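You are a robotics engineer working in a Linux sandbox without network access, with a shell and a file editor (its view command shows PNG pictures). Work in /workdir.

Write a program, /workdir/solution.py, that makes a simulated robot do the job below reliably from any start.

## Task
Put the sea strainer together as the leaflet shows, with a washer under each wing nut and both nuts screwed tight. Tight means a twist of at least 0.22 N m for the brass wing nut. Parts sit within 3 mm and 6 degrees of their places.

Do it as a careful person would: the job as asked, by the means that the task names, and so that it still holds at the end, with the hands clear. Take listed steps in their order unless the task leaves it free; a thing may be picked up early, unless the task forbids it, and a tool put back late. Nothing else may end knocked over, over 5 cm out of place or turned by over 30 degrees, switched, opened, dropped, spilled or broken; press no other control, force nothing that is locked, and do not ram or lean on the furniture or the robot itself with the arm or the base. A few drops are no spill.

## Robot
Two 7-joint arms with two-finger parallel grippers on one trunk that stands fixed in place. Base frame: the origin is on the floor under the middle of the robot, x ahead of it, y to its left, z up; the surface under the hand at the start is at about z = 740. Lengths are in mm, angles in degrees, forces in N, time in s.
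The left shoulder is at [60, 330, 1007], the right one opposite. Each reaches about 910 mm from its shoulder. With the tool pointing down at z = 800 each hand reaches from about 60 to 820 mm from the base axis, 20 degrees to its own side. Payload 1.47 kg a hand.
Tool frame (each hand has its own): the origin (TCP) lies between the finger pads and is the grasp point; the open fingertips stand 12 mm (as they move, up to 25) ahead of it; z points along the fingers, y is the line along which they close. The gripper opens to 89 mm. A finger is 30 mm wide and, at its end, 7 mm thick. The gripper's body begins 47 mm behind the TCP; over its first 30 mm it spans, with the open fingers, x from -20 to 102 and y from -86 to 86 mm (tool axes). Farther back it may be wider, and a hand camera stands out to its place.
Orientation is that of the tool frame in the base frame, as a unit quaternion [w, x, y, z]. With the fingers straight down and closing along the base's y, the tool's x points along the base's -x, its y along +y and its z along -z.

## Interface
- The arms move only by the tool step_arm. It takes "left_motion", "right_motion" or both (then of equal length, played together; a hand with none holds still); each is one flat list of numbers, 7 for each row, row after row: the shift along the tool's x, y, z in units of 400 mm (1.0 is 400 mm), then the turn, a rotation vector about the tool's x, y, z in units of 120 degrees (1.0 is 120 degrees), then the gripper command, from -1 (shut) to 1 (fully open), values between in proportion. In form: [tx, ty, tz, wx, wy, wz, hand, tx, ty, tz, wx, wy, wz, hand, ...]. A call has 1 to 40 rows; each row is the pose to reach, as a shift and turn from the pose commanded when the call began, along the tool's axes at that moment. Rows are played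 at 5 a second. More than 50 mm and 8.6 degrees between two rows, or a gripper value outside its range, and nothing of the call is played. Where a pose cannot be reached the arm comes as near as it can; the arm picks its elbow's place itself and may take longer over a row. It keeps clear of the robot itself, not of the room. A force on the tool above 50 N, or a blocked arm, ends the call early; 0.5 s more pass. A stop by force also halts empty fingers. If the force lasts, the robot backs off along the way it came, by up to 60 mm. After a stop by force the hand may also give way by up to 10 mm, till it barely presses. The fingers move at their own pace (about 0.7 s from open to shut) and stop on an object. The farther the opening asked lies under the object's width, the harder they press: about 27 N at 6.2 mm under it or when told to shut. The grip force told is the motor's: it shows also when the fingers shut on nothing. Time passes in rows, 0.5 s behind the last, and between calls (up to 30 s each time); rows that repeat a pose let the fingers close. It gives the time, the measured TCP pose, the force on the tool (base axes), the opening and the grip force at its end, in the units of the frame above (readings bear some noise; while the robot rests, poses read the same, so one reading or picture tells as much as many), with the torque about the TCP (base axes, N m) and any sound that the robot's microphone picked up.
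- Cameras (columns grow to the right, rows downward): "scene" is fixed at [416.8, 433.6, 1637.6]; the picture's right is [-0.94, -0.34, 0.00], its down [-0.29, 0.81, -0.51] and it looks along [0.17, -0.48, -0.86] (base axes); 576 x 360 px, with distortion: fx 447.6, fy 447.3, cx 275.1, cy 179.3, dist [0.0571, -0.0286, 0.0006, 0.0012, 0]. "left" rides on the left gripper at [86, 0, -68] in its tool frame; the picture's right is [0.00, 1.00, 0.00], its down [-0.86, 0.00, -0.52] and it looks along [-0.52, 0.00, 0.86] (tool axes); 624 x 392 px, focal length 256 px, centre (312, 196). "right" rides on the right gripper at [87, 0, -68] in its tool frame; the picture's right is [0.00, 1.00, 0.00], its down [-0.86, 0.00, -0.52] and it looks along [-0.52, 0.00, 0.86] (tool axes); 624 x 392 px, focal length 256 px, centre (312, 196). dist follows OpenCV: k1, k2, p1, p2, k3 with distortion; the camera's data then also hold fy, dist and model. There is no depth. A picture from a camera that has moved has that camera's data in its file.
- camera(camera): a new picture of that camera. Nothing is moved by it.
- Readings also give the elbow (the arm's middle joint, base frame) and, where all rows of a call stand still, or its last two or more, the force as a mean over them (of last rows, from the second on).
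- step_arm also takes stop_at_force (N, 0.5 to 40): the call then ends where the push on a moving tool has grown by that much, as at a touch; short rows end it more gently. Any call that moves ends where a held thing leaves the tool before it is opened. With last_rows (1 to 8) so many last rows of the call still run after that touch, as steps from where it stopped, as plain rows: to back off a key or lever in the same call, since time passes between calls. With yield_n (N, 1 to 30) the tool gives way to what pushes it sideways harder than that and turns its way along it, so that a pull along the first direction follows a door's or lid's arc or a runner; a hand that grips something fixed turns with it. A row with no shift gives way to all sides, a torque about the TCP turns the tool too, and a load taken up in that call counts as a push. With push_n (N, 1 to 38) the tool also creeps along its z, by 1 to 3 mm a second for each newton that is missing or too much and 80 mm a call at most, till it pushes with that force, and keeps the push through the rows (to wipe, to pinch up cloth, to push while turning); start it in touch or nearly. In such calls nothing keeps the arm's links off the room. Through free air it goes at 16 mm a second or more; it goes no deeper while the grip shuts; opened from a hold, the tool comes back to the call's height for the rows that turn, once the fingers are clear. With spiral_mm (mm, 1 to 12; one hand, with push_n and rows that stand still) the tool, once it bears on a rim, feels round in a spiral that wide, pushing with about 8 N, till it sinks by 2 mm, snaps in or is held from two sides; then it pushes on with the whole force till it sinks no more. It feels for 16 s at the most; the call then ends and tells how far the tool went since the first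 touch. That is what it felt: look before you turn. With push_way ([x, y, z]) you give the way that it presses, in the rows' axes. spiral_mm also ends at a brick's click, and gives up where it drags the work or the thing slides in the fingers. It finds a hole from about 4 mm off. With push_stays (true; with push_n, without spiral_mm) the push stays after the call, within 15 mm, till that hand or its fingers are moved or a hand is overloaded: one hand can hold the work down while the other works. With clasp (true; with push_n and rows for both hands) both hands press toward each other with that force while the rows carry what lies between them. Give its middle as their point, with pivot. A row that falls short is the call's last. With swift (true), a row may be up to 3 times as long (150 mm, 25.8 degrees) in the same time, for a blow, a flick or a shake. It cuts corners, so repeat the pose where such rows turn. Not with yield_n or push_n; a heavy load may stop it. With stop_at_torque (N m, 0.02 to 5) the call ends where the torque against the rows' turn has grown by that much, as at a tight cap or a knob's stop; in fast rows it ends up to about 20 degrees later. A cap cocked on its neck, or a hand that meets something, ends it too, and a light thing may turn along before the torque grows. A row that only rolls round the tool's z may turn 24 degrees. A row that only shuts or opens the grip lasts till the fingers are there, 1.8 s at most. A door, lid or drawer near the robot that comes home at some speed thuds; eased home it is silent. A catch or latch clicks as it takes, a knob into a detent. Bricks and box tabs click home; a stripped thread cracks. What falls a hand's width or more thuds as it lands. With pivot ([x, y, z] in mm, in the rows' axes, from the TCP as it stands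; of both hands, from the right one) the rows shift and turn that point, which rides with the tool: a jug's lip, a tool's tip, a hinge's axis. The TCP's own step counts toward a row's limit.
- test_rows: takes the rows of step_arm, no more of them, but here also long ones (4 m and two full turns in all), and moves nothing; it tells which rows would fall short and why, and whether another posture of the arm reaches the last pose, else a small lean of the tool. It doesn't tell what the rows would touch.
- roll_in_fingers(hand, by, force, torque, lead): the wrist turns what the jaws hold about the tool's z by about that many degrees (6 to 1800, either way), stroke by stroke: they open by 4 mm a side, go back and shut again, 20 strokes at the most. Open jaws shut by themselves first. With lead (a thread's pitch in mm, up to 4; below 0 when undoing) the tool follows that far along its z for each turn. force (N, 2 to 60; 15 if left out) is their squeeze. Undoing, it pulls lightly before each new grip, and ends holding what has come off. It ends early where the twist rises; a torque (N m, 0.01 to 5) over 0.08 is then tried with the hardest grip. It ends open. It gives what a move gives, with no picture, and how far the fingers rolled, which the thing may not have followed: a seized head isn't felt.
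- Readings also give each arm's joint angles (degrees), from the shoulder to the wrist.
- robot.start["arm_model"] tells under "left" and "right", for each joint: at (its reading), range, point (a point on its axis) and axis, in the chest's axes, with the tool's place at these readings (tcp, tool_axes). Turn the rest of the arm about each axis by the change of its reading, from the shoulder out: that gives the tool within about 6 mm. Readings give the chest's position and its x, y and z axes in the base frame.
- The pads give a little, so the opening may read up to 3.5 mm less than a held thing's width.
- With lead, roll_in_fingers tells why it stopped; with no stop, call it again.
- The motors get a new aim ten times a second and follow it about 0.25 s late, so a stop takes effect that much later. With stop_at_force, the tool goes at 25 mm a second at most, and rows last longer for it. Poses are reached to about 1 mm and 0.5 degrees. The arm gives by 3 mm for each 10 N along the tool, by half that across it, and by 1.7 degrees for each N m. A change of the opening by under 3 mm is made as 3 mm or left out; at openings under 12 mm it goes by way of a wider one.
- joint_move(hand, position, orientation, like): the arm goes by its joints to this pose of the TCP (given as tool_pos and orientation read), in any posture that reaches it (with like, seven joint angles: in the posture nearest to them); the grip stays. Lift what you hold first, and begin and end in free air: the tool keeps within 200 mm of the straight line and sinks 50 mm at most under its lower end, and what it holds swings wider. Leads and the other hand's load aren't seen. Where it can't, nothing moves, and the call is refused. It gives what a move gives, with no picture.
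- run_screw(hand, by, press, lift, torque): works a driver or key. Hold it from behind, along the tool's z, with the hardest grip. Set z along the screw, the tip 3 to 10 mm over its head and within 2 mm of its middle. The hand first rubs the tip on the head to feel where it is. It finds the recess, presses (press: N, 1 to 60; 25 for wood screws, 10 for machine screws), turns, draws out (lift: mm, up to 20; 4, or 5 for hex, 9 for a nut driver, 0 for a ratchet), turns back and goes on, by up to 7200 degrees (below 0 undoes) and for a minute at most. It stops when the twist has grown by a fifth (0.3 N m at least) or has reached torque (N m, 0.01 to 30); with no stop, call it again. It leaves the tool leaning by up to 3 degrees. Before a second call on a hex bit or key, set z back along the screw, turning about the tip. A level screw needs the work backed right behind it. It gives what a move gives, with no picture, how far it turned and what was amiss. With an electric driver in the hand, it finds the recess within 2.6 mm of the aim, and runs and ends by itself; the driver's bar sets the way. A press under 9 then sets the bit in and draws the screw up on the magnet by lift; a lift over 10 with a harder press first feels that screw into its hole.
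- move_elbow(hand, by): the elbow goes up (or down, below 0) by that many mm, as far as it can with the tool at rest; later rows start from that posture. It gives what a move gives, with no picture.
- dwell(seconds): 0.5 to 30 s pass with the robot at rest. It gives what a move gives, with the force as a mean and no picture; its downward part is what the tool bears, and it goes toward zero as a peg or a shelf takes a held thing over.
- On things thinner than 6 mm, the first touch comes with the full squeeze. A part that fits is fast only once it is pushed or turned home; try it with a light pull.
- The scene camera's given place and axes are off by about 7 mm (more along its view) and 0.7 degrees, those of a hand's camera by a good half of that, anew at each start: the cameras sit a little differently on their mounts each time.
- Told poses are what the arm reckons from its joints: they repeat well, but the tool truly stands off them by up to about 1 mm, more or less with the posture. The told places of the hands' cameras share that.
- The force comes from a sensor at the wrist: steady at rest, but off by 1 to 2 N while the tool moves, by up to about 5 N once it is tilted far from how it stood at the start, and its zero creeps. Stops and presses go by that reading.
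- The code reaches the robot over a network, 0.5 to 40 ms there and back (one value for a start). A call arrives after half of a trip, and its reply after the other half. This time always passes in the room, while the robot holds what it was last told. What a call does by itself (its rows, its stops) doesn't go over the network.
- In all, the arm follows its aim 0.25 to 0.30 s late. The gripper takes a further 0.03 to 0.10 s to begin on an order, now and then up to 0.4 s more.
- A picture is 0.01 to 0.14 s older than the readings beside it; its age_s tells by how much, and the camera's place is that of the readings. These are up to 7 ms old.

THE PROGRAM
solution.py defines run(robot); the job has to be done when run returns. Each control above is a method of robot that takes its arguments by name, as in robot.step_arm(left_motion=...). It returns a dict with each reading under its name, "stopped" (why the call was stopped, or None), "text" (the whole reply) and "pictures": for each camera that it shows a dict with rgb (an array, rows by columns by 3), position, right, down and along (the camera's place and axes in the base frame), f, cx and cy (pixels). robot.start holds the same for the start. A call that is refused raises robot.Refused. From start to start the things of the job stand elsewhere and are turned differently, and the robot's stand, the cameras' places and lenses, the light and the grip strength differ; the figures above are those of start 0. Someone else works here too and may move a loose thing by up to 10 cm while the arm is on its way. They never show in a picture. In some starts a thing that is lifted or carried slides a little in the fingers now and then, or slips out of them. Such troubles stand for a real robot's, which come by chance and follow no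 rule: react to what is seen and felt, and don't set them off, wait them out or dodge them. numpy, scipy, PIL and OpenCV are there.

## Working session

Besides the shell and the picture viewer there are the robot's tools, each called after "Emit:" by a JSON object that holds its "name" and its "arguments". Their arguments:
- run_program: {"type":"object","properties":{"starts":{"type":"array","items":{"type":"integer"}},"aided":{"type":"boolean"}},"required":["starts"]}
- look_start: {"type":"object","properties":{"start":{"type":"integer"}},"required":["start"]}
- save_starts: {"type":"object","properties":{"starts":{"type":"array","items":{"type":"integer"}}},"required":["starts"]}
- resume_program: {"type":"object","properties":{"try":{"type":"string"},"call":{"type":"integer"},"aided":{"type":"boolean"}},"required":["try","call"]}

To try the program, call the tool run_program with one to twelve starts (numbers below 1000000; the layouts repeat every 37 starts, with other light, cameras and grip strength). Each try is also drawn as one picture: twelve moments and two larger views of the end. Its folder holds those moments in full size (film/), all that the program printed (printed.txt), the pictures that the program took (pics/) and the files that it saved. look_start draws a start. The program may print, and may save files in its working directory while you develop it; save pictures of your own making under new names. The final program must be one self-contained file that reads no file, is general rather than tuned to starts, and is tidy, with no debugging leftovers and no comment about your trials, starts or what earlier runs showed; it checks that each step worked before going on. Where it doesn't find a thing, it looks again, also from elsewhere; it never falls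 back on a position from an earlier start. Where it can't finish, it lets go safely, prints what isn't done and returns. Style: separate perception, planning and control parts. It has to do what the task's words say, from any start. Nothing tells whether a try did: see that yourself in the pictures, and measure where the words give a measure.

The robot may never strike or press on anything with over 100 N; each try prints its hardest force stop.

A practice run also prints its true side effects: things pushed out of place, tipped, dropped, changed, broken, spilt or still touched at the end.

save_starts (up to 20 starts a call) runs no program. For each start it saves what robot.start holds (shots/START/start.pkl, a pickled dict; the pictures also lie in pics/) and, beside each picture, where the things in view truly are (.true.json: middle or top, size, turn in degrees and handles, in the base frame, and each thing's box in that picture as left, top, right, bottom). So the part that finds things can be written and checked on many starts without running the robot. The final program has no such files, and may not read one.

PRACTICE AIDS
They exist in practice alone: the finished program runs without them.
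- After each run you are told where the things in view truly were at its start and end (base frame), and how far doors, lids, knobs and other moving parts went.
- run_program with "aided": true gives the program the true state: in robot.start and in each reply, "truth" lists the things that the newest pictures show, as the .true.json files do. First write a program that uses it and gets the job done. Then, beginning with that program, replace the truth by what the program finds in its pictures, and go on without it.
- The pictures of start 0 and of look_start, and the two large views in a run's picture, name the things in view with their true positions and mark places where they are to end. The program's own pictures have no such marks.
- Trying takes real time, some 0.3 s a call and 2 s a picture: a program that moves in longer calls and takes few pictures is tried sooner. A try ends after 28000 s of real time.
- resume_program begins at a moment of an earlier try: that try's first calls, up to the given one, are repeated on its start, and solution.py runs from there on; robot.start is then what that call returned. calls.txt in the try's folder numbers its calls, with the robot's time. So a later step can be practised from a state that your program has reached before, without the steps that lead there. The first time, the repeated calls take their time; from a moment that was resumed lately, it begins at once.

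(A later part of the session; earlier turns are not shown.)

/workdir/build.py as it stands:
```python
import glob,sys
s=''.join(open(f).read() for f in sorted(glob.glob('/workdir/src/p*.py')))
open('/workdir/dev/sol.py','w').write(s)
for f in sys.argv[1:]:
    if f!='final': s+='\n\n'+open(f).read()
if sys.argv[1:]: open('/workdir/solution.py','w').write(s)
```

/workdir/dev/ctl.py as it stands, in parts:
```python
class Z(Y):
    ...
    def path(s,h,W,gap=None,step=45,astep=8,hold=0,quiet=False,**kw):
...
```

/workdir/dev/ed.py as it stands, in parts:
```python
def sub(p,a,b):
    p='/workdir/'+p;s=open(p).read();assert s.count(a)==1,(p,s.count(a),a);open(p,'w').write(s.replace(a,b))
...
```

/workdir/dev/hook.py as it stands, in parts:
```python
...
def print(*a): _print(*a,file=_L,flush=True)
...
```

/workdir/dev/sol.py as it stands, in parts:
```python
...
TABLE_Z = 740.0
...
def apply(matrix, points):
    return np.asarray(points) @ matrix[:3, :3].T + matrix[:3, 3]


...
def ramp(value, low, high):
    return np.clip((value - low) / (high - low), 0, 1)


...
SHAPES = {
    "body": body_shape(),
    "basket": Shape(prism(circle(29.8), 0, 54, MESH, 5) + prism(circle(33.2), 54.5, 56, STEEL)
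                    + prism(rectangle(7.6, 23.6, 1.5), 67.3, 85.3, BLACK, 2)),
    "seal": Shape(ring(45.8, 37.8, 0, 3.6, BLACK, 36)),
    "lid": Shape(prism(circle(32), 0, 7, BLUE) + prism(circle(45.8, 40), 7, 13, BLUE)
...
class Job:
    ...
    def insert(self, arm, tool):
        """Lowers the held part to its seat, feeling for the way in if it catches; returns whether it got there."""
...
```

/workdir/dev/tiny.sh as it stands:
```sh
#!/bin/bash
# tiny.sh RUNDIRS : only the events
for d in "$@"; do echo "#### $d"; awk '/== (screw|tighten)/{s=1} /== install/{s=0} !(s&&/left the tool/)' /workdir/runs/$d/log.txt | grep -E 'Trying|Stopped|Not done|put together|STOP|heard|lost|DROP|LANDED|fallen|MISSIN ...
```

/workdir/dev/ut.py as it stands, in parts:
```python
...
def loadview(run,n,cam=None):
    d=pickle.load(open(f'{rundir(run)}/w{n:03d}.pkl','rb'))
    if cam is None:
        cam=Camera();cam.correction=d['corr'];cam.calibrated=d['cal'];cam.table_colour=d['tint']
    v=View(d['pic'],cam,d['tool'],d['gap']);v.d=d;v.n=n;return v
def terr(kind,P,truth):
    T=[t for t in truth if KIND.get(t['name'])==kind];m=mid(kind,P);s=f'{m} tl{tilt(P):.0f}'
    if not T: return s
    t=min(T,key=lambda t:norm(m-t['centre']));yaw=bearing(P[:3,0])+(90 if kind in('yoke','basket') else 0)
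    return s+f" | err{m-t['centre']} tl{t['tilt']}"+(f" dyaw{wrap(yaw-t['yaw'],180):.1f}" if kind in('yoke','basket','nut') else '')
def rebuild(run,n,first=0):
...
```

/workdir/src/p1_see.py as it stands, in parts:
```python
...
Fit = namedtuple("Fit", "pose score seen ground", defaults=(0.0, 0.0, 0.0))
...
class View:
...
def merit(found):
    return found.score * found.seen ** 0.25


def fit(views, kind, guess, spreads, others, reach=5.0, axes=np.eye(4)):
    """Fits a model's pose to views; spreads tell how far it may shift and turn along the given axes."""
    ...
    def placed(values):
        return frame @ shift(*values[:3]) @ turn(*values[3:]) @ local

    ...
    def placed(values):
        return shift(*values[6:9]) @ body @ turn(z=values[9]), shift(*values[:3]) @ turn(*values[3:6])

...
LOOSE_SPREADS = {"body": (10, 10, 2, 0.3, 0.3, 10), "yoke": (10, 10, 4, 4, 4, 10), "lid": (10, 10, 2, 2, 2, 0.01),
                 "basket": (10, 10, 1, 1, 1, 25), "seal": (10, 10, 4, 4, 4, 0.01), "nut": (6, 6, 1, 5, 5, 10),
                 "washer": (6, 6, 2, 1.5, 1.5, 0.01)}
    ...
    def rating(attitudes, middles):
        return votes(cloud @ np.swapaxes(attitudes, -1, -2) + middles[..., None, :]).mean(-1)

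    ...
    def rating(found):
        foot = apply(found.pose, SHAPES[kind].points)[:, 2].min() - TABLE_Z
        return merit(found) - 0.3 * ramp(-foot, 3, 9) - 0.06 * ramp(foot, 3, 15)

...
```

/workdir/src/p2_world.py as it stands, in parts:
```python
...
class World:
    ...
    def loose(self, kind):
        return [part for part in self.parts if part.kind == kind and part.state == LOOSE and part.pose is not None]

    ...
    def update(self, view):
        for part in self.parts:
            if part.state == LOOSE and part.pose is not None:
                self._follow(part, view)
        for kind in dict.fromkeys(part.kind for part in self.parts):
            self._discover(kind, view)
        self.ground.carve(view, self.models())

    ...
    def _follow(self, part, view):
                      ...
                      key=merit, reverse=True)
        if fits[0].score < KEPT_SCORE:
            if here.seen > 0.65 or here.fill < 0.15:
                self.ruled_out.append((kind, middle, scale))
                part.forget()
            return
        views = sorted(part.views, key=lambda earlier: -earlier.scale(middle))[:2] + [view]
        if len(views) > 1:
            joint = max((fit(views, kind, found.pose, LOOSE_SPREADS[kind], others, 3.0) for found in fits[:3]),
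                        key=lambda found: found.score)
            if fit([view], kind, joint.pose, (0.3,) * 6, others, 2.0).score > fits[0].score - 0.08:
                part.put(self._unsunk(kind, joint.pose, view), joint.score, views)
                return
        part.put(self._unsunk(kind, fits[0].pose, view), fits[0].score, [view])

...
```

```bash
cd /workdir; dev/tiny.sh $(cd runs; ls -d 040_*); ls runs/040_start181; tail -30 runs/040_start181/log.txt | cut -c1-220
```

```text
#### 040_start179
[30] <basket> [51] <seal> [79] <lid> [104] <yoke> [128] <washer> [150] <washer> [174] <nut> [319] <nut> The strainer is put together and both nuts are tight.
[568] == end clock 778.9
[568] == end rss 234
#### 040_start181
[32] lost washer v9 [589.6 -48.1 740.7]
[32] <basket> [56] <seal> [82] <lid> [110] <yoke> [133] <washer> [159] <washer> [183] <nut> [308] <nut> The strainer is put together and both nuts are tight.
[548] == end clock 739.4
[548] == end rss 229
#### 040_start183
[31] <basket> [52] <seal> [81] <lid> [102] <yoke> [125] <washer> [148] <washer> [169] <nut> [201] STOP stopped in row 8 (left hand): the held thing left the tool
Trying again: the nut slipped out of the fingers.
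[201] lost nut v46 [491.8 -73.1 792.1]
[319] <nut> The strainer is put together and both nuts are tight.
[571] == end clock 791.6
[571] == end rss 246
#### 040_start184
[32] <basket> [55] <seal> [68] STOP stopped in row 5 (left hand): the held thing left the tool
Trying again: the seal slipped out of the fingers.
[68] lost seal v17 [629.7 228.9 828.2]
[98] <lid> [111] STOP stopped in row 6 (left hand): the held thing left the tool
Trying again: the lid slipped out of the fingers.
[111] lost lid v27 [504.2 130.9 861.9]
[145] <yoke> [157] STOP stopped in row 4 (right hand): the held thing left the tool
Trying again: the yoke slipped out of the fingers.
[157] lost yoke v38 [ 726.3 -119.3 764.1]
[182] <washer> [205] <washer> [228] <nut> [343] <nut> Trying again: the left arm fell short of its pose.
The strainer is put together and both nuts are tight.
[623] == end clock 841.2
[623] == end rss 238
#### 040_start191
[30] <basket> [51] <seal> [79] <lid> Trying again: the fingers did not close on the lid.
[117] <yoke> [140] <washer> [162] <washer> [186] <nut> [306] <nut> The strainer is put together and both nuts are tight.
[566] == end clock 799.4
[566] == end rss 246
#### 040_start194
[32] <basket> [60] <seal> [84] <lid> [111] <yoke> [134] <washer> [155] <washer> [176] <nut> [290] <nut> [486] wind_up FAILED
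Trying again: a wing nut is not tight yet.
The strainer is put together and both nuts are tight.
[556] == end clock 777.3
[556] == end rss 236
#### 040_start197
[34] <basket> [58] <seal> [85] <lid> [106] <yoke> [131] <washer> [155] <washer> [178] <nut> [295] <nut> The strainer is put together and both nuts are tight.
[555] == end clock 753.9
[555] == end rss 249
#### 040_start198
[33] <basket> [54] <seal> [84] <lid> [105] <yoke> [132] <washer> Trying again: the washer slipped out of the fingers.
[147] lost washer v34 [570.6 129.6 867.2]
[148] heard: thud
[171] <washer> [199] <nut> [311] <nut> The strainer is put together and both nuts are tight.
[568] == end clock 798.8
[568] == end rss 219
calls.txt
film
film.png
ground.npz
joints.txt
log.txt
pics
printed.txt
solution.py
w000.pkl
w001.pkl
w002.pkl
w003.pkl
w004.pkl
w005.pkl
w006.pkl
w007.pkl
w008.pkl
w009.pkl
w010.pkl
w011.pkl
w012.pkl
w013.pkl
w014.pkl
w015.pkl
w016.pkl
w017.pkl
w018.pkl
w019.pkl
w020.pkl
w021.pkl
w022.pkl
w023.pkl
w024.pkl
w025.pkl
w026.pkl
w027.pkl
w028.pkl
w029.pkl
w030.pkl
w031.pkl
w032.pkl
w033.pkl
w034.pkl
w035.pkl
w036.pkl
w037.pkl
w038.pkl
w039.pkl
w040.pkl
w041.pkl
w042.pkl
w043.pkl
w044.pkl
w045.pkl
w046.pkl
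w047.pkl
w048.pkl
w049.pkl
w050.pkl
w051.pkl
w052.pkl
w053.pkl
w054.pkl
w055.pkl
w056.pkl
w057.pkl
w058.pkl
w059.pkl
w060.pkl
w061.pkl
w062.pkl
w063.pkl
w064.pkl
w065.pkl
w066.pkl
w067.pkl
w068.pkl
w069.pkl
w070.pkl
w071.pkl
w072.pkl
w073.pkl
w074.pkl
w075.pkl
w076.pkl
w077.pkl
w078.pkl
w079.pkl
w080.pkl
w081.pkl
w082.pkl
w083.pkl
w084.pkl
w085.pkl
w086.pkl
w087.pkl
w088.pkl
w089.pkl
w090.pkl
w091.pkl
w092.pkl
w093.pkl
w094.pkl
w095.pkl
w096.pkl
w097.pkl
w098.pkl
w099.pkl
w100.pkl
w101.pkl
w102.pkl
w103.pkl
w104.pkl
w105.pkl
[479]   on_seat v97 0.86/0.8 [-0.2 -0.4 -1.1] [569.7  40.6 851.3] tl1 | err[-0.3 -1.4 -0.7] tl0 dyaw0.5
[479] == tighten (1,) clock 654.0 real 490 cpu 51
[482]   on_seat v98 0.87/0.9 [-0.2 -0.1  0.2] [570.3 176.7 851.7] tl1 | err[ 0.3 -1.3 -0.3] tl0 dyaw-0.3
[492]    wind from 262 201:0.20/11.1/7/F0 197:0.27/11.6/9/F0 193:0.26/11.9/9/F0 189:0.29/12.4/9/F0 185:0.34/12.4/10/F1 181:0.38/12.7/11/F0
[493]     STOP stopped in row 3 (left hand): the held thing left the tool; the commanded pose is now the measured one
[495]   stroke stop roll 199
[496]   on_seat v99 0.90/0.8 [ 0.1 -0.3 -0.5] [569.9 176.3 851.1] tl1 | err[-0.1 -1.7 -0.9] tl0 dyaw0.3
[496] == tighten (-1,) clock 678.0 real 514 cpu 51
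[499]   on_seat v100 0.89/0.8 [ 0.1 -0.3 -1. ] [569.6  40.5 851.2] tl1 | err[-0.4 -1.5 -0.8] tl0 dyaw-0.9
[512]     STOP stopped in row 2 (left hand): the held thing left the tool; the commanded pose is now the measured one
[513]     STOP stopped in row 2 (left hand): the held thing left the tool; the commanded pose is now the measured one
[518]    wind from 197 135:0.30/12.4/10/F0 131:0.32/12.7/11/F1 127:0.36/12.7/11/F0 123:0.00/13.2/0/F0 119:-0.01/13.2/0/F0 115:0.00/13.2/0/F0 111:-0.02/22.4/0/F0 107:0.47/14.3/16/F1
[519]     STOP stopped in row 3 (left hand): the held thing left the tool; the commanded pose is now the measured one
[521]   stroke stop roll 123
[522]   on_seat v101 0.83/0.8 [-0.3  0.2 -1.7] [569.7  41.4 850.5] tl2 | err[-0.3 -0.6 -1.5] tl0 dyaw4.2
[522] == tighten (1,) clock 708.2 real 550 cpu 52
[525]   on_seat v102 0.89/0.8 [ 0.  -0.2 -0.2] [569.8 176.5 851.2] tl1 | err[-0.2 -1.5 -0.8] tl0 dyaw-0.7
[530]    wind from 196 177:0.40/14.9/13/F1
[531]     STOP stopped in row 3 (left hand): the held thing left the tool; the commanded pose is now the measured one
[533]   stroke stop roll 195
[534]   on_seat v103 0.88/0.8 [ 0.  -0.2 -0.6] [569.9 176.5 851. ] tl0 | err[-0.1 -1.5 -1. ] tl0 dyaw0.0
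[534] == tighten (-1,) clock 721.5 real 561 cpu 52
[537]   on_seat v104 0.89/0.8 [-0.  -0.3 -1.4] [570.4  41.1 851.1] tl0 | err[ 0.4 -0.9 -0.9] tl0 dyaw-0.5
[542]    wind from 292 274:0.50/14.9/16/F1
[543]     STOP stopped in row 3 (left hand): the held thing left the tool; the commanded pose is now the measured one
[545]   stroke stop roll 291
[546]   on_seat v105 0.87/0.8 [-0.  -0.2 -1.3] [570.2  40.6 851.2] tl1 | err[ 0.2 -1.4 -0.8] tl0 dyaw0.1
The strainer is put together and both nuts are tight.
[548] == end clock 739.4 real 575 cpu 52
[548] == end rss 229
```

View /workdir/runs/040_start181/film.png

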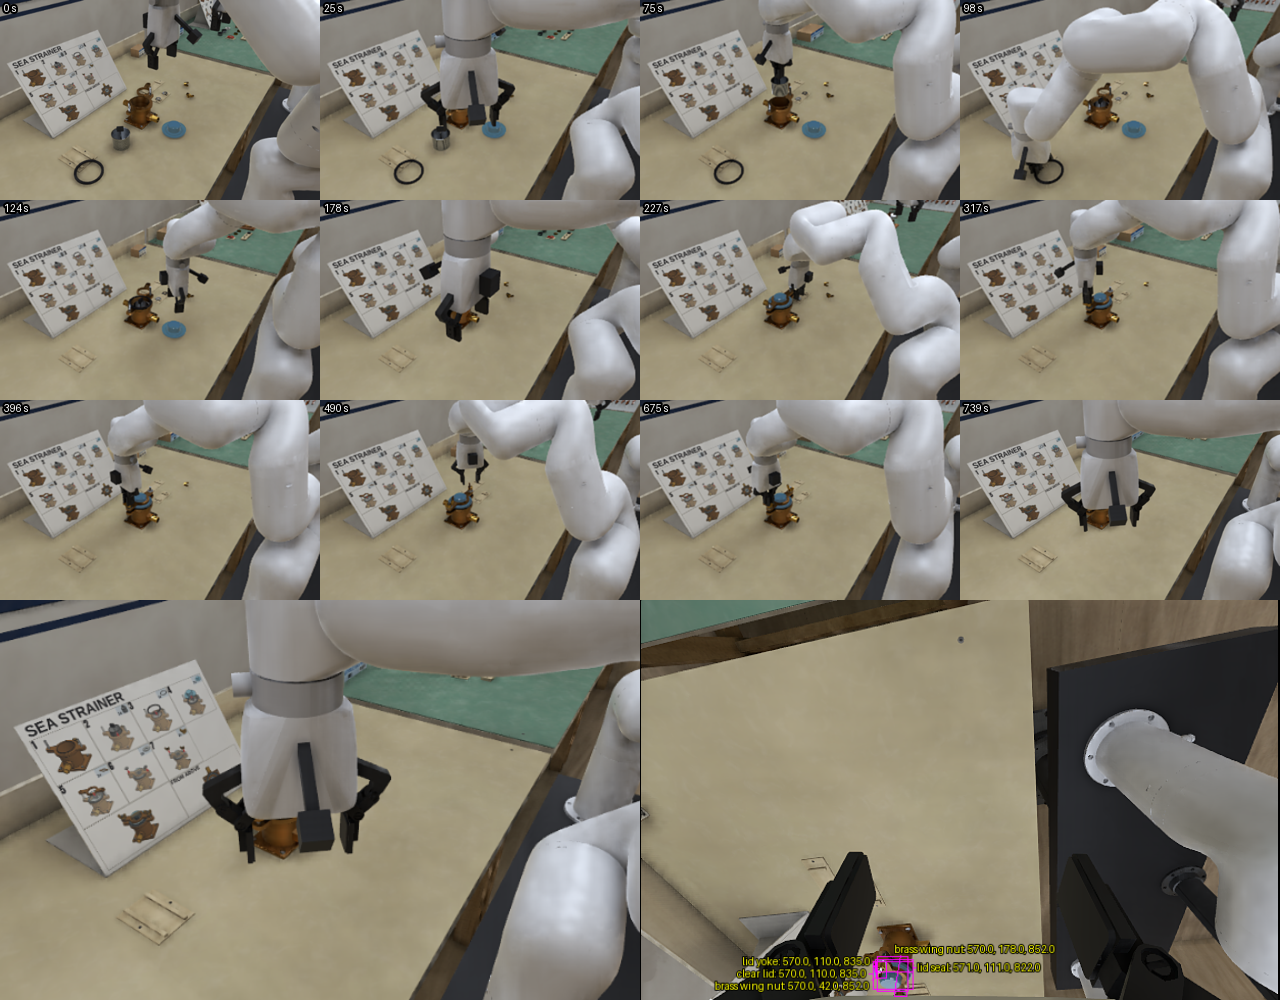

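```bash
cd /workdir; cat src/p1_see.py
```

```text
# ======================================================================================
# Perception: pictures, and models fitted to them
# ======================================================================================

BENCH = ((210.0, 1050.0), (-650.0, 650.0))
HIDDEN = 255

Match = namedtuple("Match", "points pixels normals weights seen support fill ground")
Fit = namedtuple("Fit", "pose score seen ground", defaults=(0.0, 0.0, 0.0))


def on_bench(points):
    (near, far), (right, left) = BENCH
    return (points[..., 0] > near) & (points[..., 0] < far) & (points[..., 1] > right) & (points[..., 1] < left)


def grow(mask, radius):
    disc = cv2.getStructuringElement(cv2.MORPH_ELLIPSE, (2 * radius + 1,) * 2)
    return cv2.dilate(mask.view(np.uint8) if mask.dtype == bool else mask, disc).astype(mask.dtype)


def sample(image, pixels):
    return cv2.remap(image, pixels.astype(np.float32), None, cv2.INTER_LINEAR, borderMode=cv2.BORDER_REPLICATE)


def look_up(image, pixels, outside):
    column, row = np.round(pixels[..., 0]).astype(int), np.round(pixels[..., 1]).astype(int)
    inside = (column >= 0) & (column < image.shape[1]) & (row >= 0) & (row < image.shape[0])
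    return np.where(inside, image[row * inside, column * inside], outside)


def fill_hull(image, pixels, value):
    corners = np.round(np.clip(pixels, -1e4, 1e4) * 16).astype(np.int32)
    cv2.fillConvexPoly(image, cv2.convexHull(corners), value, shift=4)


class Camera:
    """What is learnt about a hand's camera: how it truly sits, and how it sees the bench top."""

    def __init__(self):
        self.correction = np.eye(4)
        self.calibrated = False
        self.table_colour = None


class View:
    """One picture, with a map for each material of how much each pixel looks like it."""

    def __init__(self, picture, camera, tool, gap):
        self.camera, self.tool = camera, tool
        self.rgb = picture["rgb"].astype(np.float32)
        self.size = np.array(self.rgb.shape[1::-1])
        self.focal, self.centre = picture["f"], np.array([picture["cx"], picture["cy"]]) - 0.5
        axes = Rotation.from_matrix(np.array([picture["right"], picture["down"], picture["along"]]).T)
        self.told = pose(axes.as_matrix(), picture["position"])
        self.fingers = self._finger_mask(gap)
        self._classify()

    @property
    def place(self):
        return self.told @ self.camera.correction

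    def project(self, points, place=None):
        local = apply(inverse(self.place if place is None else place), points)
        return local[..., :2] / np.maximum(local[..., 2:], 5.0) * self.focal + self.centre

    def scale(self, point):
        """Pixels to a millimetre at a point."""
        return self.focal / max(apply(inverse(self.place), point)[2], 5.0)

    def meet_level(self, pixels, height):
        """Where the rays through pixels come down to a height."""
        place = self.place
        rays = (pixels - self.centre) / self.focal @ place[:3, :2].T + place[:3, 2]
        return place[:3, 3] + rays * ((height - place[2, 3]) / np.minimum(rays[..., 2], -1e-3))[..., None]

    def _finger_mask(self, gap):
        mask = np.zeros(self.rgb.shape[:2], np.uint8)
        for ranges in finger_boxes(gap) + PALM_BOXES[:1]:
            fill_hull(mask, self.project(apply(self.tool, list(itertools.product(*ranges)))), 1)
        return grow(mask > 0, 3 if self.camera.calibrated else 11)

    def _classify(self):
        red, green, blue = cv2.split(np.log(cv2.GaussianBlur(self.rgb, (0, 0), 0.8) + 8))
        colour = cv2.merge([red - green, blue - green, green])
        colour -= self._table_colours(colour)
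        warmth = 0.45 * colour[..., 0] - 0.89 * colour[..., 1]
        blueness = -colour[..., 0] - 0.45 * colour[..., 1]
        darkness = -colour[..., 2]
        warm = ramp(warmth, 0.06, 0.2)
        blue = ramp(blueness, 0.04, 0.14) * ramp(-warmth, 0.05, 0.15) * (1 - ramp(blueness, 0.5, 0.65))
        steel = ramp(-warmth, 0.025, 0.1) * (1 - ramp(blueness, 0.1, 0.2))
        brass = warm * ramp(blueness / np.maximum(warmth, 0.1), -0.19, -0.07)
        self.likeness = {BRONZE: warm, BRASS: brass, BLUE: blue, STEEL: steel,
                         BLACK: ramp(darkness, 0.3, 0.8) * (1 - warm),
                         MESH: np.maximum(ramp(darkness, 0.2, 0.45) * (1 - warm) * (1 - blue), steel)}
        self.table = (np.hypot(warmth, blueness) < 0.08) & (darkness < 0.8)
        self.pale = (warmth < -0.08) & (darkness < 0.9)

    def _table_colours(self, colour):
        """The colour that the bare bench top would have at each pixel."""
        coarse = colour[2::4, 2::4]
        pixels = np.dstack(np.meshgrid(np.arange(2, self.size[0], 4), np.arange(2, self.size[1], 4)))
        usable = on_bench(self.meet_level(pixels, TABLE_Z)) & ~self.fingers[2::4, 2::4] & (coarse[..., 2] > 3.8)
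        tint = self.camera.table_colour
        if tint is None:
            counts = np.histogram2d(*coarse[usable][:, :2].T, 50, [(-0.5, 0.5)] * 2)[0]
            counts = cv2.GaussianBlur(counts, (0, 0), 0.8)
            peaks = np.argwhere((counts == grow(counts, 2)) & (counts > 0.3 * counts.max())) * 0.02 - 0.49
            tint = max(peaks, key=lambda peak: peak[0] - 2 * peak[1])
        for radius in (0.1, 0.06, 0.05):
            near = usable & (norm(coarse[..., :2] - tint) < radius)
            if near.sum() > 300:
                tint = np.median(coarse[near][:, :2], axis=0)
        self.camera.table_colour = tint
        level = np.median(coarse[near][:, 2]) if near.any() else np.median(coarse[..., 2])
        weight = (near & (coarse[..., 2] > level - 0.35)).astype(np.float32)
        total = cv2.GaussianBlur(coarse * weight[..., None], (0, 0), 7) + 0.01 * np.float32([*tint, level])
        local = total / (cv2.GaussianBlur(weight, (0, 0), 7)[..., None] + 0.01)
        return cv2.resize(local, tuple(self.size), interpolation=cv2.INTER_LINEAR)


def paint(view, models, corner=(0, 0), size=None, zoom=1.0):
    """Draws (kind, pose) models as the view would see them: 8 * (index + 1) + material at each pixel."""
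    size = view.size if size is None else size
    solids = []
    for index, (kind, place) in enumerate(models):
        shape = SHAPES[kind]
        points = apply(place, shape.points)
        pixels = (view.project(points) - corner) * zoom
        shown = ((np.maximum.reduceat(pixels, shape.starts) > 0).all(1)
                 & (np.minimum.reduceat(pixels, shape.starts) < size).all(1))
        front = unit(view.place[:3, 3] - points.mean(0)) if kind == "basket" and tilt(place) > 45 else UP
        heights = points[:, 2].mean() + np.add.reduceat((points - points.mean(0)) @ front, shape.starts) / shape.counts
        solids += [(heights[i], 8 * (index + 1) + int(shape.materials[i]), pixels[start:start + shape.counts[i]])
                   for i, start in zip(np.flatnonzero(shown), shape.starts[shown])]
    image = np.zeros((size[1], size[0]), np.uint8)
    for _, label, pixels in sorted(solids, key=lambda solid: solid[0]):
        fill_hull(image, pixels, label)
    return image


def outline(view, kind, place):
    """Points round each solid's outline: in the model's frame, in the picture, their normals and materials."""
    shape = SHAPES[kind]
    pixels = view.project(apply(place, shape.points)).clip(-2000, 2000).astype(np.float32)
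    hulls = [start + cv2.convexHull(pixels[start:start + count], returnPoints=False)[:, 0]
             for start, count in zip(shape.starts, shape.counts)]
    first, second = np.concatenate(hulls), np.concatenate([np.roll(hull, -1) for hull in hulls])
    materials = np.repeat(shape.materials, [len(hull) for hull in hulls])
    lengths = norm(pixels[second] - pixels[first])
    ends = np.cumsum(lengths)
    marks = np.arange(0.5, ends[-1] - 0.1, np.clip(np.ptp(pixels, axis=0).max() / 50, 1.0, 3.0))
    side = np.searchsorted(ends, marks)
    share = ((ends[side] - marks) / lengths[side])[:, None]
    points = shape.points[first[side]] * share + shape.points[second[side]] * (1 - share)
    along = unit(pixels[second] - pixels[first])[side]
    return points, view.project(apply(place, points)), np.c_[along[:, 1], -along[:, 0]], materials[side]


def find_edges(view, pixels, normals, materials, reach):
    """For each outline point, the offset to the likeliest edge within reach, and that edge's strength."""
    offsets = np.arange(-reach - 2.5, reach + 2.6, 0.5)
    lines = pixels[:, None] + normals[:, None] * offsets[:, None]
    across = np.c_[-normals[:, 1], normals[:, 0]][:, None]
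    colours = sum(sample(view.rgb, lines + across * side) for side in (-0.8, 0, 0.8)) / 3
    step = colours[:, 6:-2] - colours[:, 2:-6]
    contrast = norm(step) + 2.5 * norm(step - step.mean(2, keepdims=True))
    contrast *= 100 / (colours[:, 4:-4].mean((1, 2))[:, None] + 25)
    likeness = np.zeros(lines.shape[:2], np.float32)
    for material in np.unique(materials):
        likeness[materials == material] = sample(view.likeness[material], lines[materials == material])
    strength = contrast * (0.15 + 0.85 * ramp(likeness[:, :-8] - likeness[:, 8:], -0.05, 0.35))
    offsets = offsets[4:-4]
    before, at, after = contrast[:, :-2], contrast[:, 1:-1], contrast[:, 2:]
    strength = strength[:, 1:-1] * (at >= before) * (at >= after)
    best = np.argmax(np.sqrt(strength) * np.exp(-0.5 * (offsets[1:-1] / reach) ** 2), axis=1)
    before, at, after, strength = (values[np.arange(len(best)), best] for values in (before, at, after, strength))
    return offsets[best + 1] + 0.25 * np.clip((before - after) / (before - 2 * at + after - 1e-6), -1, 1), strength


def match(view, kind, place, others, reach):
    """Pairs the visible outline of a model with edges in the picture; None where too little of it shows."""
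    if apply(inverse(view.place), place[:3, 3])[2] < 30 or norm(view.project(place[:3, 3]) - view.centre) > 900:
        return None
    points, pixels, normals, materials = outline(view, kind, place)
    corner, far = np.maximum(pixels.min(0) - 5, 0), np.minimum(pixels.max(0) + 5, view.size - 1)
    if (far - corner < 8).any():
        return None
    zoom = np.clip(330 / (far - corner).max(), 1.5, 4.0)
    size = np.ceil((far - corner) * zoom).astype(int)
    labels = paint(view, [(kind, place)] + others, corner, size, zoom)
    to_view = np.array([[1 / zoom, 0, corner[0]], [0, 1 / zoom, corner[1]]])

    def window(image):
        return cv2.warpAffine(image, to_view, tuple(size), flags=cv2.WARP_INVERSE_MAP | cv2.INTER_LINEAR)

    labels[window(view.fingers.view(np.uint8)) > 0] = HIDDEN
    inner, outer, beyond = (look_up(labels, (pixels + normals * offset - corner) * zoom, HIDDEN)
                            for offset in (-0.7, 1.0, 2.0))
    clear = (inner == 8 + materials) & (pixels > 3).all(1) & (pixels < view.size - 4).all(1)
    for label in (outer, beyond):
        clear &= (label != HIDDEN) & (label % 8 != materials)
    if clear.sum() < 12:
        return None
    areas = {material: labels == 8 + material for material in np.unique(materials)}
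    area = sum(mask.sum() for mask in areas.values())
    fill = sum(window(view.likeness[material])[mask].sum() for material, mask in areas.items()) / area
    low = pixels.min(0)
    whole = paint(view, [(kind, place)], low, np.full(2, 100), 98 / np.ptp(pixels, axis=0).max())
    seen = area / zoom ** 2 / (np.count_nonzero(whole) * (np.ptp(pixels, axis=0).max() / 98) ** 2)
    around = look_up(view.table, (pixels + 4 * normals)[clear & (beyond == 0)], False)
    points, pixels, normals = points[clear], pixels[clear], normals[clear]
    offsets, strength = find_edges(view, pixels, normals, materials[clear], reach)
    weights = ramp(strength, 4, 25)
    tolerance = 0.7 + 0.45 * view.scale(place[:3, 3])
    support = np.mean(ramp(strength, 4, 12) * np.exp(-0.5 * (offsets / tolerance) ** 2))
    return Match(points, pixels + normals * offsets[:, None], normals, weights, min(seen, 1.0), support, fill,
                 around.mean() if len(around) else 1.0)


def misses(view, found, place, camera_place=None):
    return ((view.project(apply(place, found.points), camera_place) - found.pixels) * found.normals).sum(1)


def robust_step(residuals, values, spreads, weights, width):
    """One linearised step of a robust least-squares fit whose values are expected near zero."""
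    base = residuals(values)
    slopes = np.array([(residuals(values + 0.01 * axis) - base) / 0.01 for axis in np.eye(len(values))]).T
    prior, change = 2.0 / np.asarray(spreads, float) ** 2, np.zeros(len(values))
    for _ in range(5):
        left = base + slopes @ change
        trust = weights / (1 + (left / width) ** 2)
        change -= np.linalg.solve(slopes.T @ (slopes * trust[:, None]) + np.diag(prior),
                                  slopes.T @ (trust * left) + prior * (values + change))
    return values + change


def score_of(found):
    return found.support * ramp(found.fill, 0.15, 0.6)


def merit(found):
    return found.score * found.seen ** 0.25


def fit(views, kind, guess, spreads, others, reach=5.0, axes=np.eye(4)):
    """Fits a model's pose to views; spreads tell how far it may shift and turn along the given axes."""
    frame = pose(axes[:3, :3], apply(guess, SHAPES[kind].middle))
    local = inverse(frame) @ guess

    def placed(values):
        return frame @ shift(*values[:3]) @ turn(*values[3:]) @ local

    values = np.zeros(6)
    for width in np.geomspace(max(reach, 2.0), 2.0, 2 + int(np.sqrt(3 * reach))):
        pairs = [(view, match(view, kind, placed(values), others, width)) for view in views]
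        pairs = [(view, found) for view, found in pairs if found]
        if not pairs:
            return Fit(guess)
        values = robust_step(lambda trial: np.concatenate([misses(view, found, placed(trial)) for view, found in pairs]),
                             values, spreads, np.concatenate([found.weights for _, found in pairs]), width / 2.5)
    finals = [found for found in (match(view, kind, placed(values), others, 2.5) for view in views) if found]
    if not finals:
        return Fit(guess)
    seen = [found.seen for found in finals]
    score = np.average([score_of(found) for found in finals], weights=seen)
    return Fit(placed(values), score, max(seen), max(found.ground for found in finals))


def calibrate(views, body, others):
    """Finds how a camera truly sits on its hand, from views of the body; returns the body's pose."""
    camera = views[0].camera
    body = pose(body[:3, :3], (*body[:2, 3], TABLE_Z))

    def placed(values):
        return shift(*values[6:9]) @ body @ turn(z=values[9]), shift(*values[:3]) @ turn(*values[3:6])

    starts = [fit([view], "body", body, (8, 8, 4, 1, 1, 3), others, 12.0) for view in views]
    pairs = [(view, match(view, "body", start.pose, others, 2.0)) for view, start in zip(views, starts)]
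    values = np.zeros(10)
    for width in (6.0, 3.0, 2.0, 2.0):
        pairs = [(view, found) for view, found in pairs if found and found.support > 0.3]
        if len(pairs) < 2:
            return None

        def residuals(trial):
            place, correction = placed(trial)
            return np.concatenate([misses(view, found, place, view.told @ correction) for view, found in pairs])

        values = robust_step(residuals, values, (1.5, 1.5, 1.5, 0.2, 0.2, 0.2, 10, 10, 0.15, 5),
                             np.concatenate([found.weights for _, found in pairs]), width / 2.5)
        place, camera.correction = placed(values)
        pairs = [(view, match(view, "body", place, others, 3.0)) for view, _ in pairs]
    camera.calibrated = True
    return place


def leaflet_rim(inset):
    """Points that far inside the leaflet's foot and sides, in the frame of its foot's middle."""
    half = LEAFLET_WIDTH / 2 - inset
    points = [(inset, y, 0) for y in np.linspace(-185, 185, 8)] + [(x, y, 0) for x in (40, 90, 140) for y in (half, -half)]
    return apply(LEAFLET_FACE, points)


def find_leaflet(views):
    """The pose of the leaflet's foot, x pointing behind it; None if the views do not show it well."""
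    votes = [np.where(view.fingers, 0, view.pale.astype(int) - view.table) for view in views]

    def agreement(spots, yaw, inset):
        inside, outside = (spots[:, None] + apply(turn(z=yaw), leaflet_rim(side * inset)) for side in (1, -1))
        return np.array([look_up(vote, view.project(inside), 0) - look_up(vote, view.project(outside), 0)
                         for view, vote in zip(views, votes)])

    spot, yaw = np.array([600.0, 0.0, TABLE_Z]), 0.0
    for step, count, swivel in ((24.0, 17, 10.5), (10.0, 4, 3.0), (4.0, 4, 1.0)):
        offsets = np.arange(-count, count + 1)
        spots = spot + step * np.array(list(itertools.product(offsets, offsets, [0])))
        yaws = yaw + swivel * offsets
        totals = np.array([agreement(spots, turned, step).sum((0, 2)) for turned in yaws])
        best = np.unravel_index(totals.argmax(), totals.shape)
        yaw, spot = yaws[best[0]], spots[best[1]]
    pairs = agreement(spot[None], yaw, 8.0)
    return shift(*spot) @ turn(z=yaw) if (pairs == 2).sum() > 28 + 3 * (pairs < 0).sum() else None


def lying(kind, attitude):
    """The pose of a part at rest on the level z = 0 in an attitude, with its middle over the origin."""
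    points = apply(attitude, SHAPES[kind].points)
    return shift(*-apply(attitude, SHAPES[kind].middle)[:2], -points[:, 2].min()) @ attitude


def resting_poses(kind, attitudes, period):
    return [turn(z=yaw) @ lying(kind, attitude) for attitude in attitudes for yaw in np.arange(0, period, 12.0)]


RESTING = {
    "body": resting_poses("body", [turn()], 360),
    "yoke": resting_poses("yoke", [turn()], 180),
    "lid": resting_poses("lid", [turn(), turn(x=180)], 1) + resting_poses("lid", [turn(x=132)], 360),
    "basket": resting_poses("basket", [turn()], 180) + resting_poses("basket", [turn(x=87), turn(x=87) @ turn(z=90)], 360),
    "seal": resting_poses("seal", [turn()], 1),
    "nut": resting_poses("nut", [turn(x=tip) @ turn(z=roll) for tip, roll in
                                 ((90, 0), (90, 21), (90, -21), (121, 0))], 360)
    + resting_poses("nut", [turn()], 180),
    "washer": resting_poses("washer", [turn()], 1),
}
MAIN_MATERIAL = {"body": BRONZE, "yoke": BRONZE, "lid": BLUE, "basket": MESH, "seal": BLACK, "nut": BRASS,
                 "washer": STEEL}
LOOKALIKES = {BRONZE: (BRONZE, BRASS), STEEL: (STEEL, MESH), MESH: (MESH, STEEL, BLACK), BLACK: (BLACK, MESH)}
LOOSE_SPREADS = {"body": (10, 10, 2, 0.3, 0.3, 10), "yoke": (10, 10, 4, 4, 4, 10), "lid": (10, 10, 2, 2, 2, 0.01),
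                 "basket": (10, 10, 1, 1, 1, 25), "seal": (10, 10, 4, 4, 4, 0.01), "nut": (6, 6, 1, 5, 5, 10),
                 "washer": (6, 6, 2, 1.5, 1.5, 0.01)}


def patches(view, kind, covered, height):
    """The places of patches of a part's colour and about its size that no known thing accounts for."""
    radius = SHAPES[kind].radius
    mask = (view.likeness[MAIN_MATERIAL[kind]] > 0.5) & ~covered
    if kind == "basket":
        mask = (view.likeness[STEEL] > 0.8) & ~covered
    count, _, stats, _ = cv2.connectedComponentsWithStats(grow(mask, 1).view(np.uint8))
    for left, top, width, depth, area in stats[1:]:
        point = view.meet_level(np.array([left + width / 2, top + depth / 2]), height)
        span = 2 * radius * view.scale(point)
        if on_bench(point) and span > 11 and 0.35 * span < max(width, depth) < 2.2 * span and area > 0.05 * span ** 2:
            yield point


def accounted_for(view, models, leaflet=None):
    """Where a view shows the fingers, a known part or the leaflet."""
    painted = paint(view, models)
    if leaflet is not None:
        corners = [(x, y * LEAFLET_WIDTH / 2, 0) for x in (0, LEAFLET_LENGTH) for y in (1, -1)]
        fill_hull(painted, view.project(apply(leaflet @ LEAFLET_FACE, corners)), 1)
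    return view.fingers | grow(painted > 0, 2 if view.camera.calibrated else 5)


def best_resting_poses(view, kind, covered, point, level):
    """The resting poses near a point whose silhouettes cover the most of the part's colour."""
    shape = SHAPES[kind]
    zoom = 20 / (shape.radius * view.scale(point))
    corner = view.project(point) - 48 / zoom
    evidence = np.where(covered, 0, 2 * view.likeness[MAIN_MATERIAL[kind]] - 1).astype(np.float32)
    evidence = cv2.warpAffine(evidence, np.array([[zoom, 0, -corner[0] * zoom], [0, zoom, -corner[1] * zoom]]), (97, 97))
    ranked = []
    for resting in RESTING[kind]:
        place = shift(*point[:2], level) @ resting
        stencil = paint(view, [(kind, place)], corner + 16 / zoom, (65, 65), zoom) > 0
        _, cover, _, at = cv2.minMaxLoc(cv2.matchTemplate(evidence, stencil.astype(np.float32), cv2.TM_CCORR))
        moved = view.meet_level(view.project(point) + (np.array(at) - 16) / zoom, point[2]) - point
        if cover > 0.1 * stencil.sum():
            ranked.append((cover, shift(*moved) @ place))
    ranked.sort(key=lambda entry: -entry[0])
    chosen = []
    for _, place in ranked:
        if all(norm(rotation_vector(inverse(place) @ other)) > 19 for other in chosen):
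            chosen.append(place)
        if len(chosen) == {"nut": 5, "basket": 4}.get(kind, 2):
            break
    return chosen


def search(view, kind, others, leaflet=None, wanted=lambda point: True):
    """All fits of a part that may be resting on the bench in this view, the best first."""
    covered = accounted_for(view, others, leaflet)
    height = TABLE_Z + (55.0 if kind == "basket" else apply(RESTING[kind][0], SHAPES[kind].middle)[2])
    fits = []
    for point in filter(wanted, patches(view, kind, covered, height)):
        reach = np.clip(0.12 * SHAPES[kind].radius * view.scale(point), 3, 8)
        tries = [fit([view], kind, guess, LOOSE_SPREADS[kind], others, reach)
                 for guess in best_resting_poses(view, kind, covered, point, TABLE_Z)]
        fits += sorted(tries, key=merit)[-1:]
    return sorted(fits, key=lambda found: -found.score)


def colour_votes(view, kind, others):
    """Above 0 where a pixel has a part's colour that no known thing accounts for, below 0 where it has another."""
    material, painted = MAIN_MATERIAL[kind], paint(view, others) % 8
    doubt = np.where(painted > 0, 0.3, 1.0)
    explained = grow(np.isin(painted, LOOKALIKES.get(material, material)), 2)
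    return np.where(view.fingers | explained, 0, (1 + doubt) * view.likeness[material] - doubt)


def likely_poses(views, kind, others, near):
    """Poses of any attitude near a point that put a part where the views show its colour, the best first."""
    maps = [colour_votes(view, kind, others) for view in views]
    shape, chance = SHAPES[kind], np.random.default_rng(len(views))
    cloud = shape.cloud[:48] - shape.middle

    def votes(points):
        seen = sum(look_up(image, view.project(points), 0) for view, image in zip(views, maps))
        return np.where(points[..., 2] > TABLE_Z - 1, seen, -len(views))

    def rating(attitudes, middles):
        return votes(cloud @ np.swapaxes(attitudes, -1, -2) + middles[..., None, :]).mean(-1)

    spots = (*near[:2], TABLE_Z) + chance.uniform((-130, -130, 0), (130, 130, 150), (300000, 3))
    spots = spots[np.argsort(-votes(spots))[(600 * chance.random(12000) ** 2).astype(int)]]
    attitudes = Rotation.from_quat(chance.normal(size=(len(spots), 4))).as_matrix()
    middles = spots - (attitudes @ chance.choice(cloud, len(spots))[..., None])[..., 0]
    for count, spread in zip((150, 80, 50, 30, 20, 12, 12, 12), np.geomspace(0.25, 0.03, 8)):
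        best = np.argsort(-rating(attitudes, middles))[:count]
        steps = spread * chance.normal(size=(2, 50, count, 3)) * np.linspace(0, 1.3, 50)[:, None, None]
        attitudes = Rotation.from_rotvec(steps[0].reshape(-1, 3)).as_matrix().reshape(50, count, 3, 3) @ attitudes[best]
        middles = middles[best] + 0.5 * shape.radius * steps[1]
        climbed = rating(attitudes, middles).argmax(0), np.arange(count)
        attitudes, middles = attitudes[climbed], middles[climbed]
    ratings = rating(attitudes, middles)
    return [pose(attitudes[i], middles[i]) @ shift(*-shape.middle) for i in np.argsort(-ratings) if ratings[i] > 0.3]


def look_alikes(kind, place):
    """The poses that a part's colour alone does not tell apart; one that is the same on both faces is taken face up."""
    if kind == "basket":
        return [place @ turn(z=spin) for spin in range(0, 180, 30)]
    flipped = place @ turn_about((0, 0, 10) if kind == "lid" else SHAPES[kind].middle, (0, 180, 0))
    if kind == "lid" and place[2, 3] < TABLE_Z + 70:
        return [place, flipped]
    return [flipped if kind != "nut" and tilt(place) > 90 else place]


def locate(views, kind, others, near, hunch):
    """The best fit to views from several sides of a part that may lean or hang in any way near a point."""
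    def rating(found):
        foot = apply(found.pose, SHAPES[kind].points)[:, 2].min() - TABLE_Z
        return merit(found) - 0.3 * ramp(-foot, 3, 9) - 0.06 * ramp(foot, 3, 15)

    def best_of(guesses):
        reach = 10.0 if kind in ("lid", "basket") else 5.0
        return max((fit(views, kind, guess, (4, 4, 4, 8, 8, 8), others, reach) for guess in guesses), key=rating)

    rough = best_of([hunch] + [look_alikes(kind, guess)[0] for guess in likely_poses(views, kind, others, near)[:8]]).pose
    middle = apply(rough, SHAPES[kind].middle)
    resting = [guess for view in views[-4:] if view.scale(middle) < 5
               for guess in best_resting_poses(view, kind, accounted_for(view, others), middle, TABLE_Z)]
    return best_of(look_alikes(kind, rough) + resting)
```

```bash
cd /workdir; python build.py; python -m pyflakes dev/sol.py 2>&1 | head; awk 'length>120' dev/sol.py | wc -l; awk 'length>130' dev/sol.py | wc -l; wc dev/sol.py; python - <<'E'
import re,ast,collections
s=open('/workdir/dev/sol.py').read();t=ast.parse(s)
names=set()
for n in ast.walk(t):
    if isinstance(n,(ast.FunctionDef,ast.ClassDef)): names.add(n.name)
for n in t.body:
    if isinstance(n,ast.Assign):
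        for x in ast.walk(n.targets[0]):
            if isinstance(x,ast.Name): names.add(x.id)
for n in ast.walk(t):
    if isinstance(n,ast.Attribute) and isinstance(n.ctx,ast.Store): names.add(n.attr)
print([n for n in names if len(re.findall(r'\b'+n+r'\b',s))<2])
E
grep -n -B6 -A6 "fell short" runs/040_start184/log.txt | cut -c1-200; grep -n -B3 -A6 "FAILED" runs/040_start194/log.txt | cut -c1-260; grep -n -B6 -A6 "did not close" runs/040_start191/log.txt | cut -c1-200
```

```text
python3.13: No module named pyflakes
23
0
  2323  13835 113793 dev/sol.py
['run']
141-[377]   let_go [532.5 252.6 769.2] hd-120 ln34 gap 39.1 F [0.2 0.2 0.7]
142-[382]   hover True 105.0 left [528.7 247.1 766.2] hd60 ln8 w39 c199
143-[385]   hover True 52.0 left [527.2 249.6 767.2] hd60 ln0 w39 c139
144-[386] take v83 left [527.2 249.6 766.6] hd60 ln0 DETOUR w39 e0 c140 sc0.88 [530.4 254.9 749.2] tl89 | err[-0.6 -1.1  0.2] tl90 dyaw-1.2
145-[389]   closed 19.2 23.0 z 774.7 F [-4.2  2.3 14.4]
146-[391]   held v84 0.82/0.4 slid [-5.7  0.4 -0.9] [ 0.1  0.5 -1.3] [533.5 258.2 758.8] tl89 | err[ 3.5  5.2 -6.2] tl89 dyaw1.2
147:Trying again: the left arm fell short of its pose.
148-[398]   let_go [529.8 268.2 767. ] hd100 ln58 gap 16.7 F [0.1 0.  0. ]
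149-[402]   hover True 105.0 left [531.7 258.4 767.8] hd31 ln0 w18 c3
150-[405]   hover True 52.0 left [530.3 261.2 768. ] hd79 ln2 w18 c2
151-[406] take v86 left [531.1 260.6 767.9] hd79 ln1 seats w18 e0 c0 sc0.93 [531.3 260.7 750.9] tl1 | err[ 0.3 -1.3 -0.1] tl0 dyaw0.8
152-[409]   closed 18.0 23.1 z 767.7 F [ 0.3 -0.3  0.5]
153-[411]   held v87 0.95/0.8 slid [-0.3 -0.2  0.5] [0.2 0.6 0.3] [531.3 261.  766. ] tl0 | err[ 0.3 -1.  -1. ] tl0 dyaw0.8
153-[467] == tighten (1,) clock 647.6 real 487 cpu 46
154-[470]   untwist right [ 33.3 -56.  -31.9 134.1 -26.2  96.6  -6.1] -> [-20.2 -43.2  -1.7 136.   -1.   87.2 -38.4]
155-[473]   on_seat v93 0.89/0.8 [-0.6  0.4 -0.7] [619.8  28.4 851.5] tl1 | err[-0.2  0.4 -0.5] tl0 dyaw0.4
156:[486]   wind_up FAILED
157-[486]    wind from 239 50:0.25/11.5/8/F4 46:0.27/11.5/8/F5 42:0.27/11.5/8/F4 38:0.28/12.0/9/F4 34:0.30/12.0/10/F4 30:0.33/12.5/10/F3 26:0.35/12.5/11/F7 22:0.34/12.8/11/F4
158-[487]     STOP stopped in row 3 (left hand): the held thing left the tool; the commanded pose is now the measured one
159-Trying again: a wing nut is not tight yet.
160-[489] == tighten (1,) clock 689.7 real 535 cpu 46
161-[494]   on_seat v94 0.91/0.8 [-0.3  0.3 -1.1] [619.9  28.  851.1] tl0 | err[-0.1  0.  -0.9] tl0 dyaw0.0
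162-[500]     STOP stopped in row 2 (left hand): the held thing left the tool; the commanded pose is now the measured one
35-[81]   hover True 105.0 left [409.5 139.3 779.3] hd45 ln1 w50 c0
36-[84]   hover True 52.0 left [409. 140. 779.] hd45 ln0 w50 c0
37-[87]   hover True 52.0 left [413.3 137.6 777.4] hd165 ln45 w64 c229
38-[90]   hover True 52.0 left [422.6 138.5 778.1] hd180 ln45 w64 c226
39-[91] take v24 left [423.7 140.4 778.5] hd180 ln45 DETOUR w64 e0 c226 sc0.72 [417.8 140.3 746. ] tl180 | err[  8.8   1.3 -12. ] tl0
40-[94]   closed 48.3 27.1 z 781.3 F [ 1.1 -1.3  6.2]
41:Trying again: the fingers did not close on the lid.
42-[98]   hover True 105.0 left [422.9 143.3 778.5] hd-150 ln45 w64 c229
43-[101]   hover True 52.0 left [407.9 140.3 779.7] hd-165 ln0 w50 c0
44-[102] take v26 left [408.1 140.3 780.1] hd-165 ln2 seats w50 e0 c0 sc0.90 [408.6 140.6 758.6] tl2 | err[-0.4  1.6  0.6] tl0
45-[105]   closed 50.0 28.1 z 780.2 F [ 0.   0.2 -0.3]
46-[107]   held v27 0.97/0.8 slid [-1.1 -1.1  0.9] [ 0.1 -2.3 -0.4] [407.8 141.6 773.5] tl0 | err[-0.2  1.6 -0.5] tl0
47-[110]   held v28 0.96/0.8 slid [0.3 0.2 0.1] [-0.3  0.4 -0.3] [570.3  11.6 884.7] tl1 | err[-0.7  1.6 -0.3] tl1
```

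```bash
cd /workdir; cat > /tmp/e5.py <<'E'
import sys; sys.path.insert(0,'/workdir/dev')
from ed import *
P='src/p1_see.py'
sub(P,'''Fit = namedtuple("Fit", "pose score seen ground", defaults=(0.0, 0.0, 0.0))''','''Fit = namedtuple("Fit", "pose score seen ground foot", defaults=(0.0, 0.0, 0.0, 0.0))''')
sub(P,'''    return found.score * found.seen ** 0.25
''','''    """Ranks rival fits: the more of a model shows the better, and one that lies under the bench top is suspect."""
    return found.score * found.seen ** 0.25 - 0.3 * ramp(-found.foot, 3, 9)
''')
sub(P,'''    return Fit(placed(values), score, max(seen), max(found.ground for found in finals))
''','''    foot = apply(placed(values), SHAPES[kind].points)[:, 2].min() - TABLE_Z
    return Fit(placed(values), score, max(seen), max(found.ground for found in finals), foot)
''')
sub(P,'''    def rating(found):
        foot = apply(found.pose, SHAPES[kind].points)[:, 2].min() - TABLE_Z
        return merit(found) - 0.3 * ramp(-foot, 3, 9) - 0.06 * ramp(foot, 3, 15)

    def best_of(guesses):
        reach = 10.0 if kind in ("lid", "basket") else 5.0
        return max((fit(views, kind, guess, (4, 4, 4, 8, 8, 8), others, reach) for guess in guesses), key=rating)
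''','''    def best_of(guesses):
        reach = 10.0 if kind in ("lid", "basket") else 5.0
        return max((fit(views, kind, guess, (4, 4, 4, 8, 8, 8), others, reach) for guess in guesses),
                   key=lambda found: merit(found) - 0.06 * ramp(found.foot, 3, 15))
''')
P='src/p2_world.py'
sub(P,'''            joint = max((fit(views, kind, found.pose, LOOSE_SPREADS[kind], others, 3.0) for found in fits[:3]),
                        key=lambda found: found.score)
''','''            joint = max((fit(views, kind, found.pose, LOOSE_SPREADS[kind], others, 3.0) for found in fits[:3]), key=merit)
''')
E
python /tmp/e5.py; python build.py; sed -n 30,60p dev/ut.py; cd dev; python show.py 040_start191 2 1.2 21 22 23 24; cat > t13.py <<'E'
from ut import *
run,a,b,kind=sys.argv[1],int(sys.argv[2]),int(sys.argv[3]),sys.argv[4]
w=rebuild(run,a)
for n in range(a+1,b+1):
    v=loadview(run,n);w.update(v)
    for p in w.loose(kind): print(n,'%.2f'%p.score,len(p.views),terr(kind,p.pose,v.d['truth']))
E
python t13.py 040_start191 19 25 lid
```

```text
def rebuild(run,n,first=0):
    w=World();cams={}
    last=loadview(run,n)
    for i in range(n,first-1,-1):
        d=pickle.load(open(f'{rundir(run)}/w{i:03d}.pkl','rb'))
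        if d['hand'] not in cams:
            c=Camera();c.correction=d['corr'];c.calibrated=d['cal'];c.table_colour=d['tint'];cams[d['hand']]=c
        v=loadview(run,i,cams[d['hand']])
        if i<10 or not d['load']: w.ground.carve(v,d['models'] if i>9 else loadview(run,10).d['before'])
    vs=[loadview(run,i) for i in range(10)]
    for v in vs: v.camera=cams.get(v.d['hand'],v.camera)
    L=find_leaflet(vs);w.leaflet=L
    if L is not None: w.ground.add_leaflet(L)
    M=last.d['models'];w.body=M[0][1];free=list(w.parts)
    for k,P in M[1:]:
        p=next(p for p in free if p.kind==k);free.remove(p);p.put(P)
    return w
def mapim(w,sp=None):
    sp=sp or Space(w);h=sp.heights
    im=cv2.applyColorMap(np.clip(h/275*255,0,255).astype(np.uint8),cv2.COLORMAP_JET)
    sm=cv2.resize(w.ground.smooth.astype(np.uint8),None,fx=2,fy=2,interpolation=0)>0
    im[(h==0)&sm]=(200,200,200);low=cv2.resize(w.ground.height,None,fx=2,fy=2,interpolation=0);im[(h==0)&(low>0)]=(0,120,0)
    return cv2.resize(im[::-1,::-1],None,fx=2,fy=2,interpolation=0)
20 0.97 1 [409.1 140.6 757.9] tl1 | err[ 0.1  1.6 -0.1] tl0
21 0.94 2 [409.4 140.  758.2] tl1 | err[0.4 1.  0.2] tl0
22 0.91 3 [409.  140.1 758.2] tl1 | err[0.  1.1 0.2] tl0
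23 0.89 3 [408.7 140.2 757.9] tl0 | err[-0.3  1.2 -0.1] tl0
24 0.89 3 [408.5 140.5 757.9] tl0 | err[-0.5  1.5 -0.1] tl0
25 0.89 3 [408.5 140.5 758. ] tl0 | err[-0.5  1.5 -0. ] tl0
```

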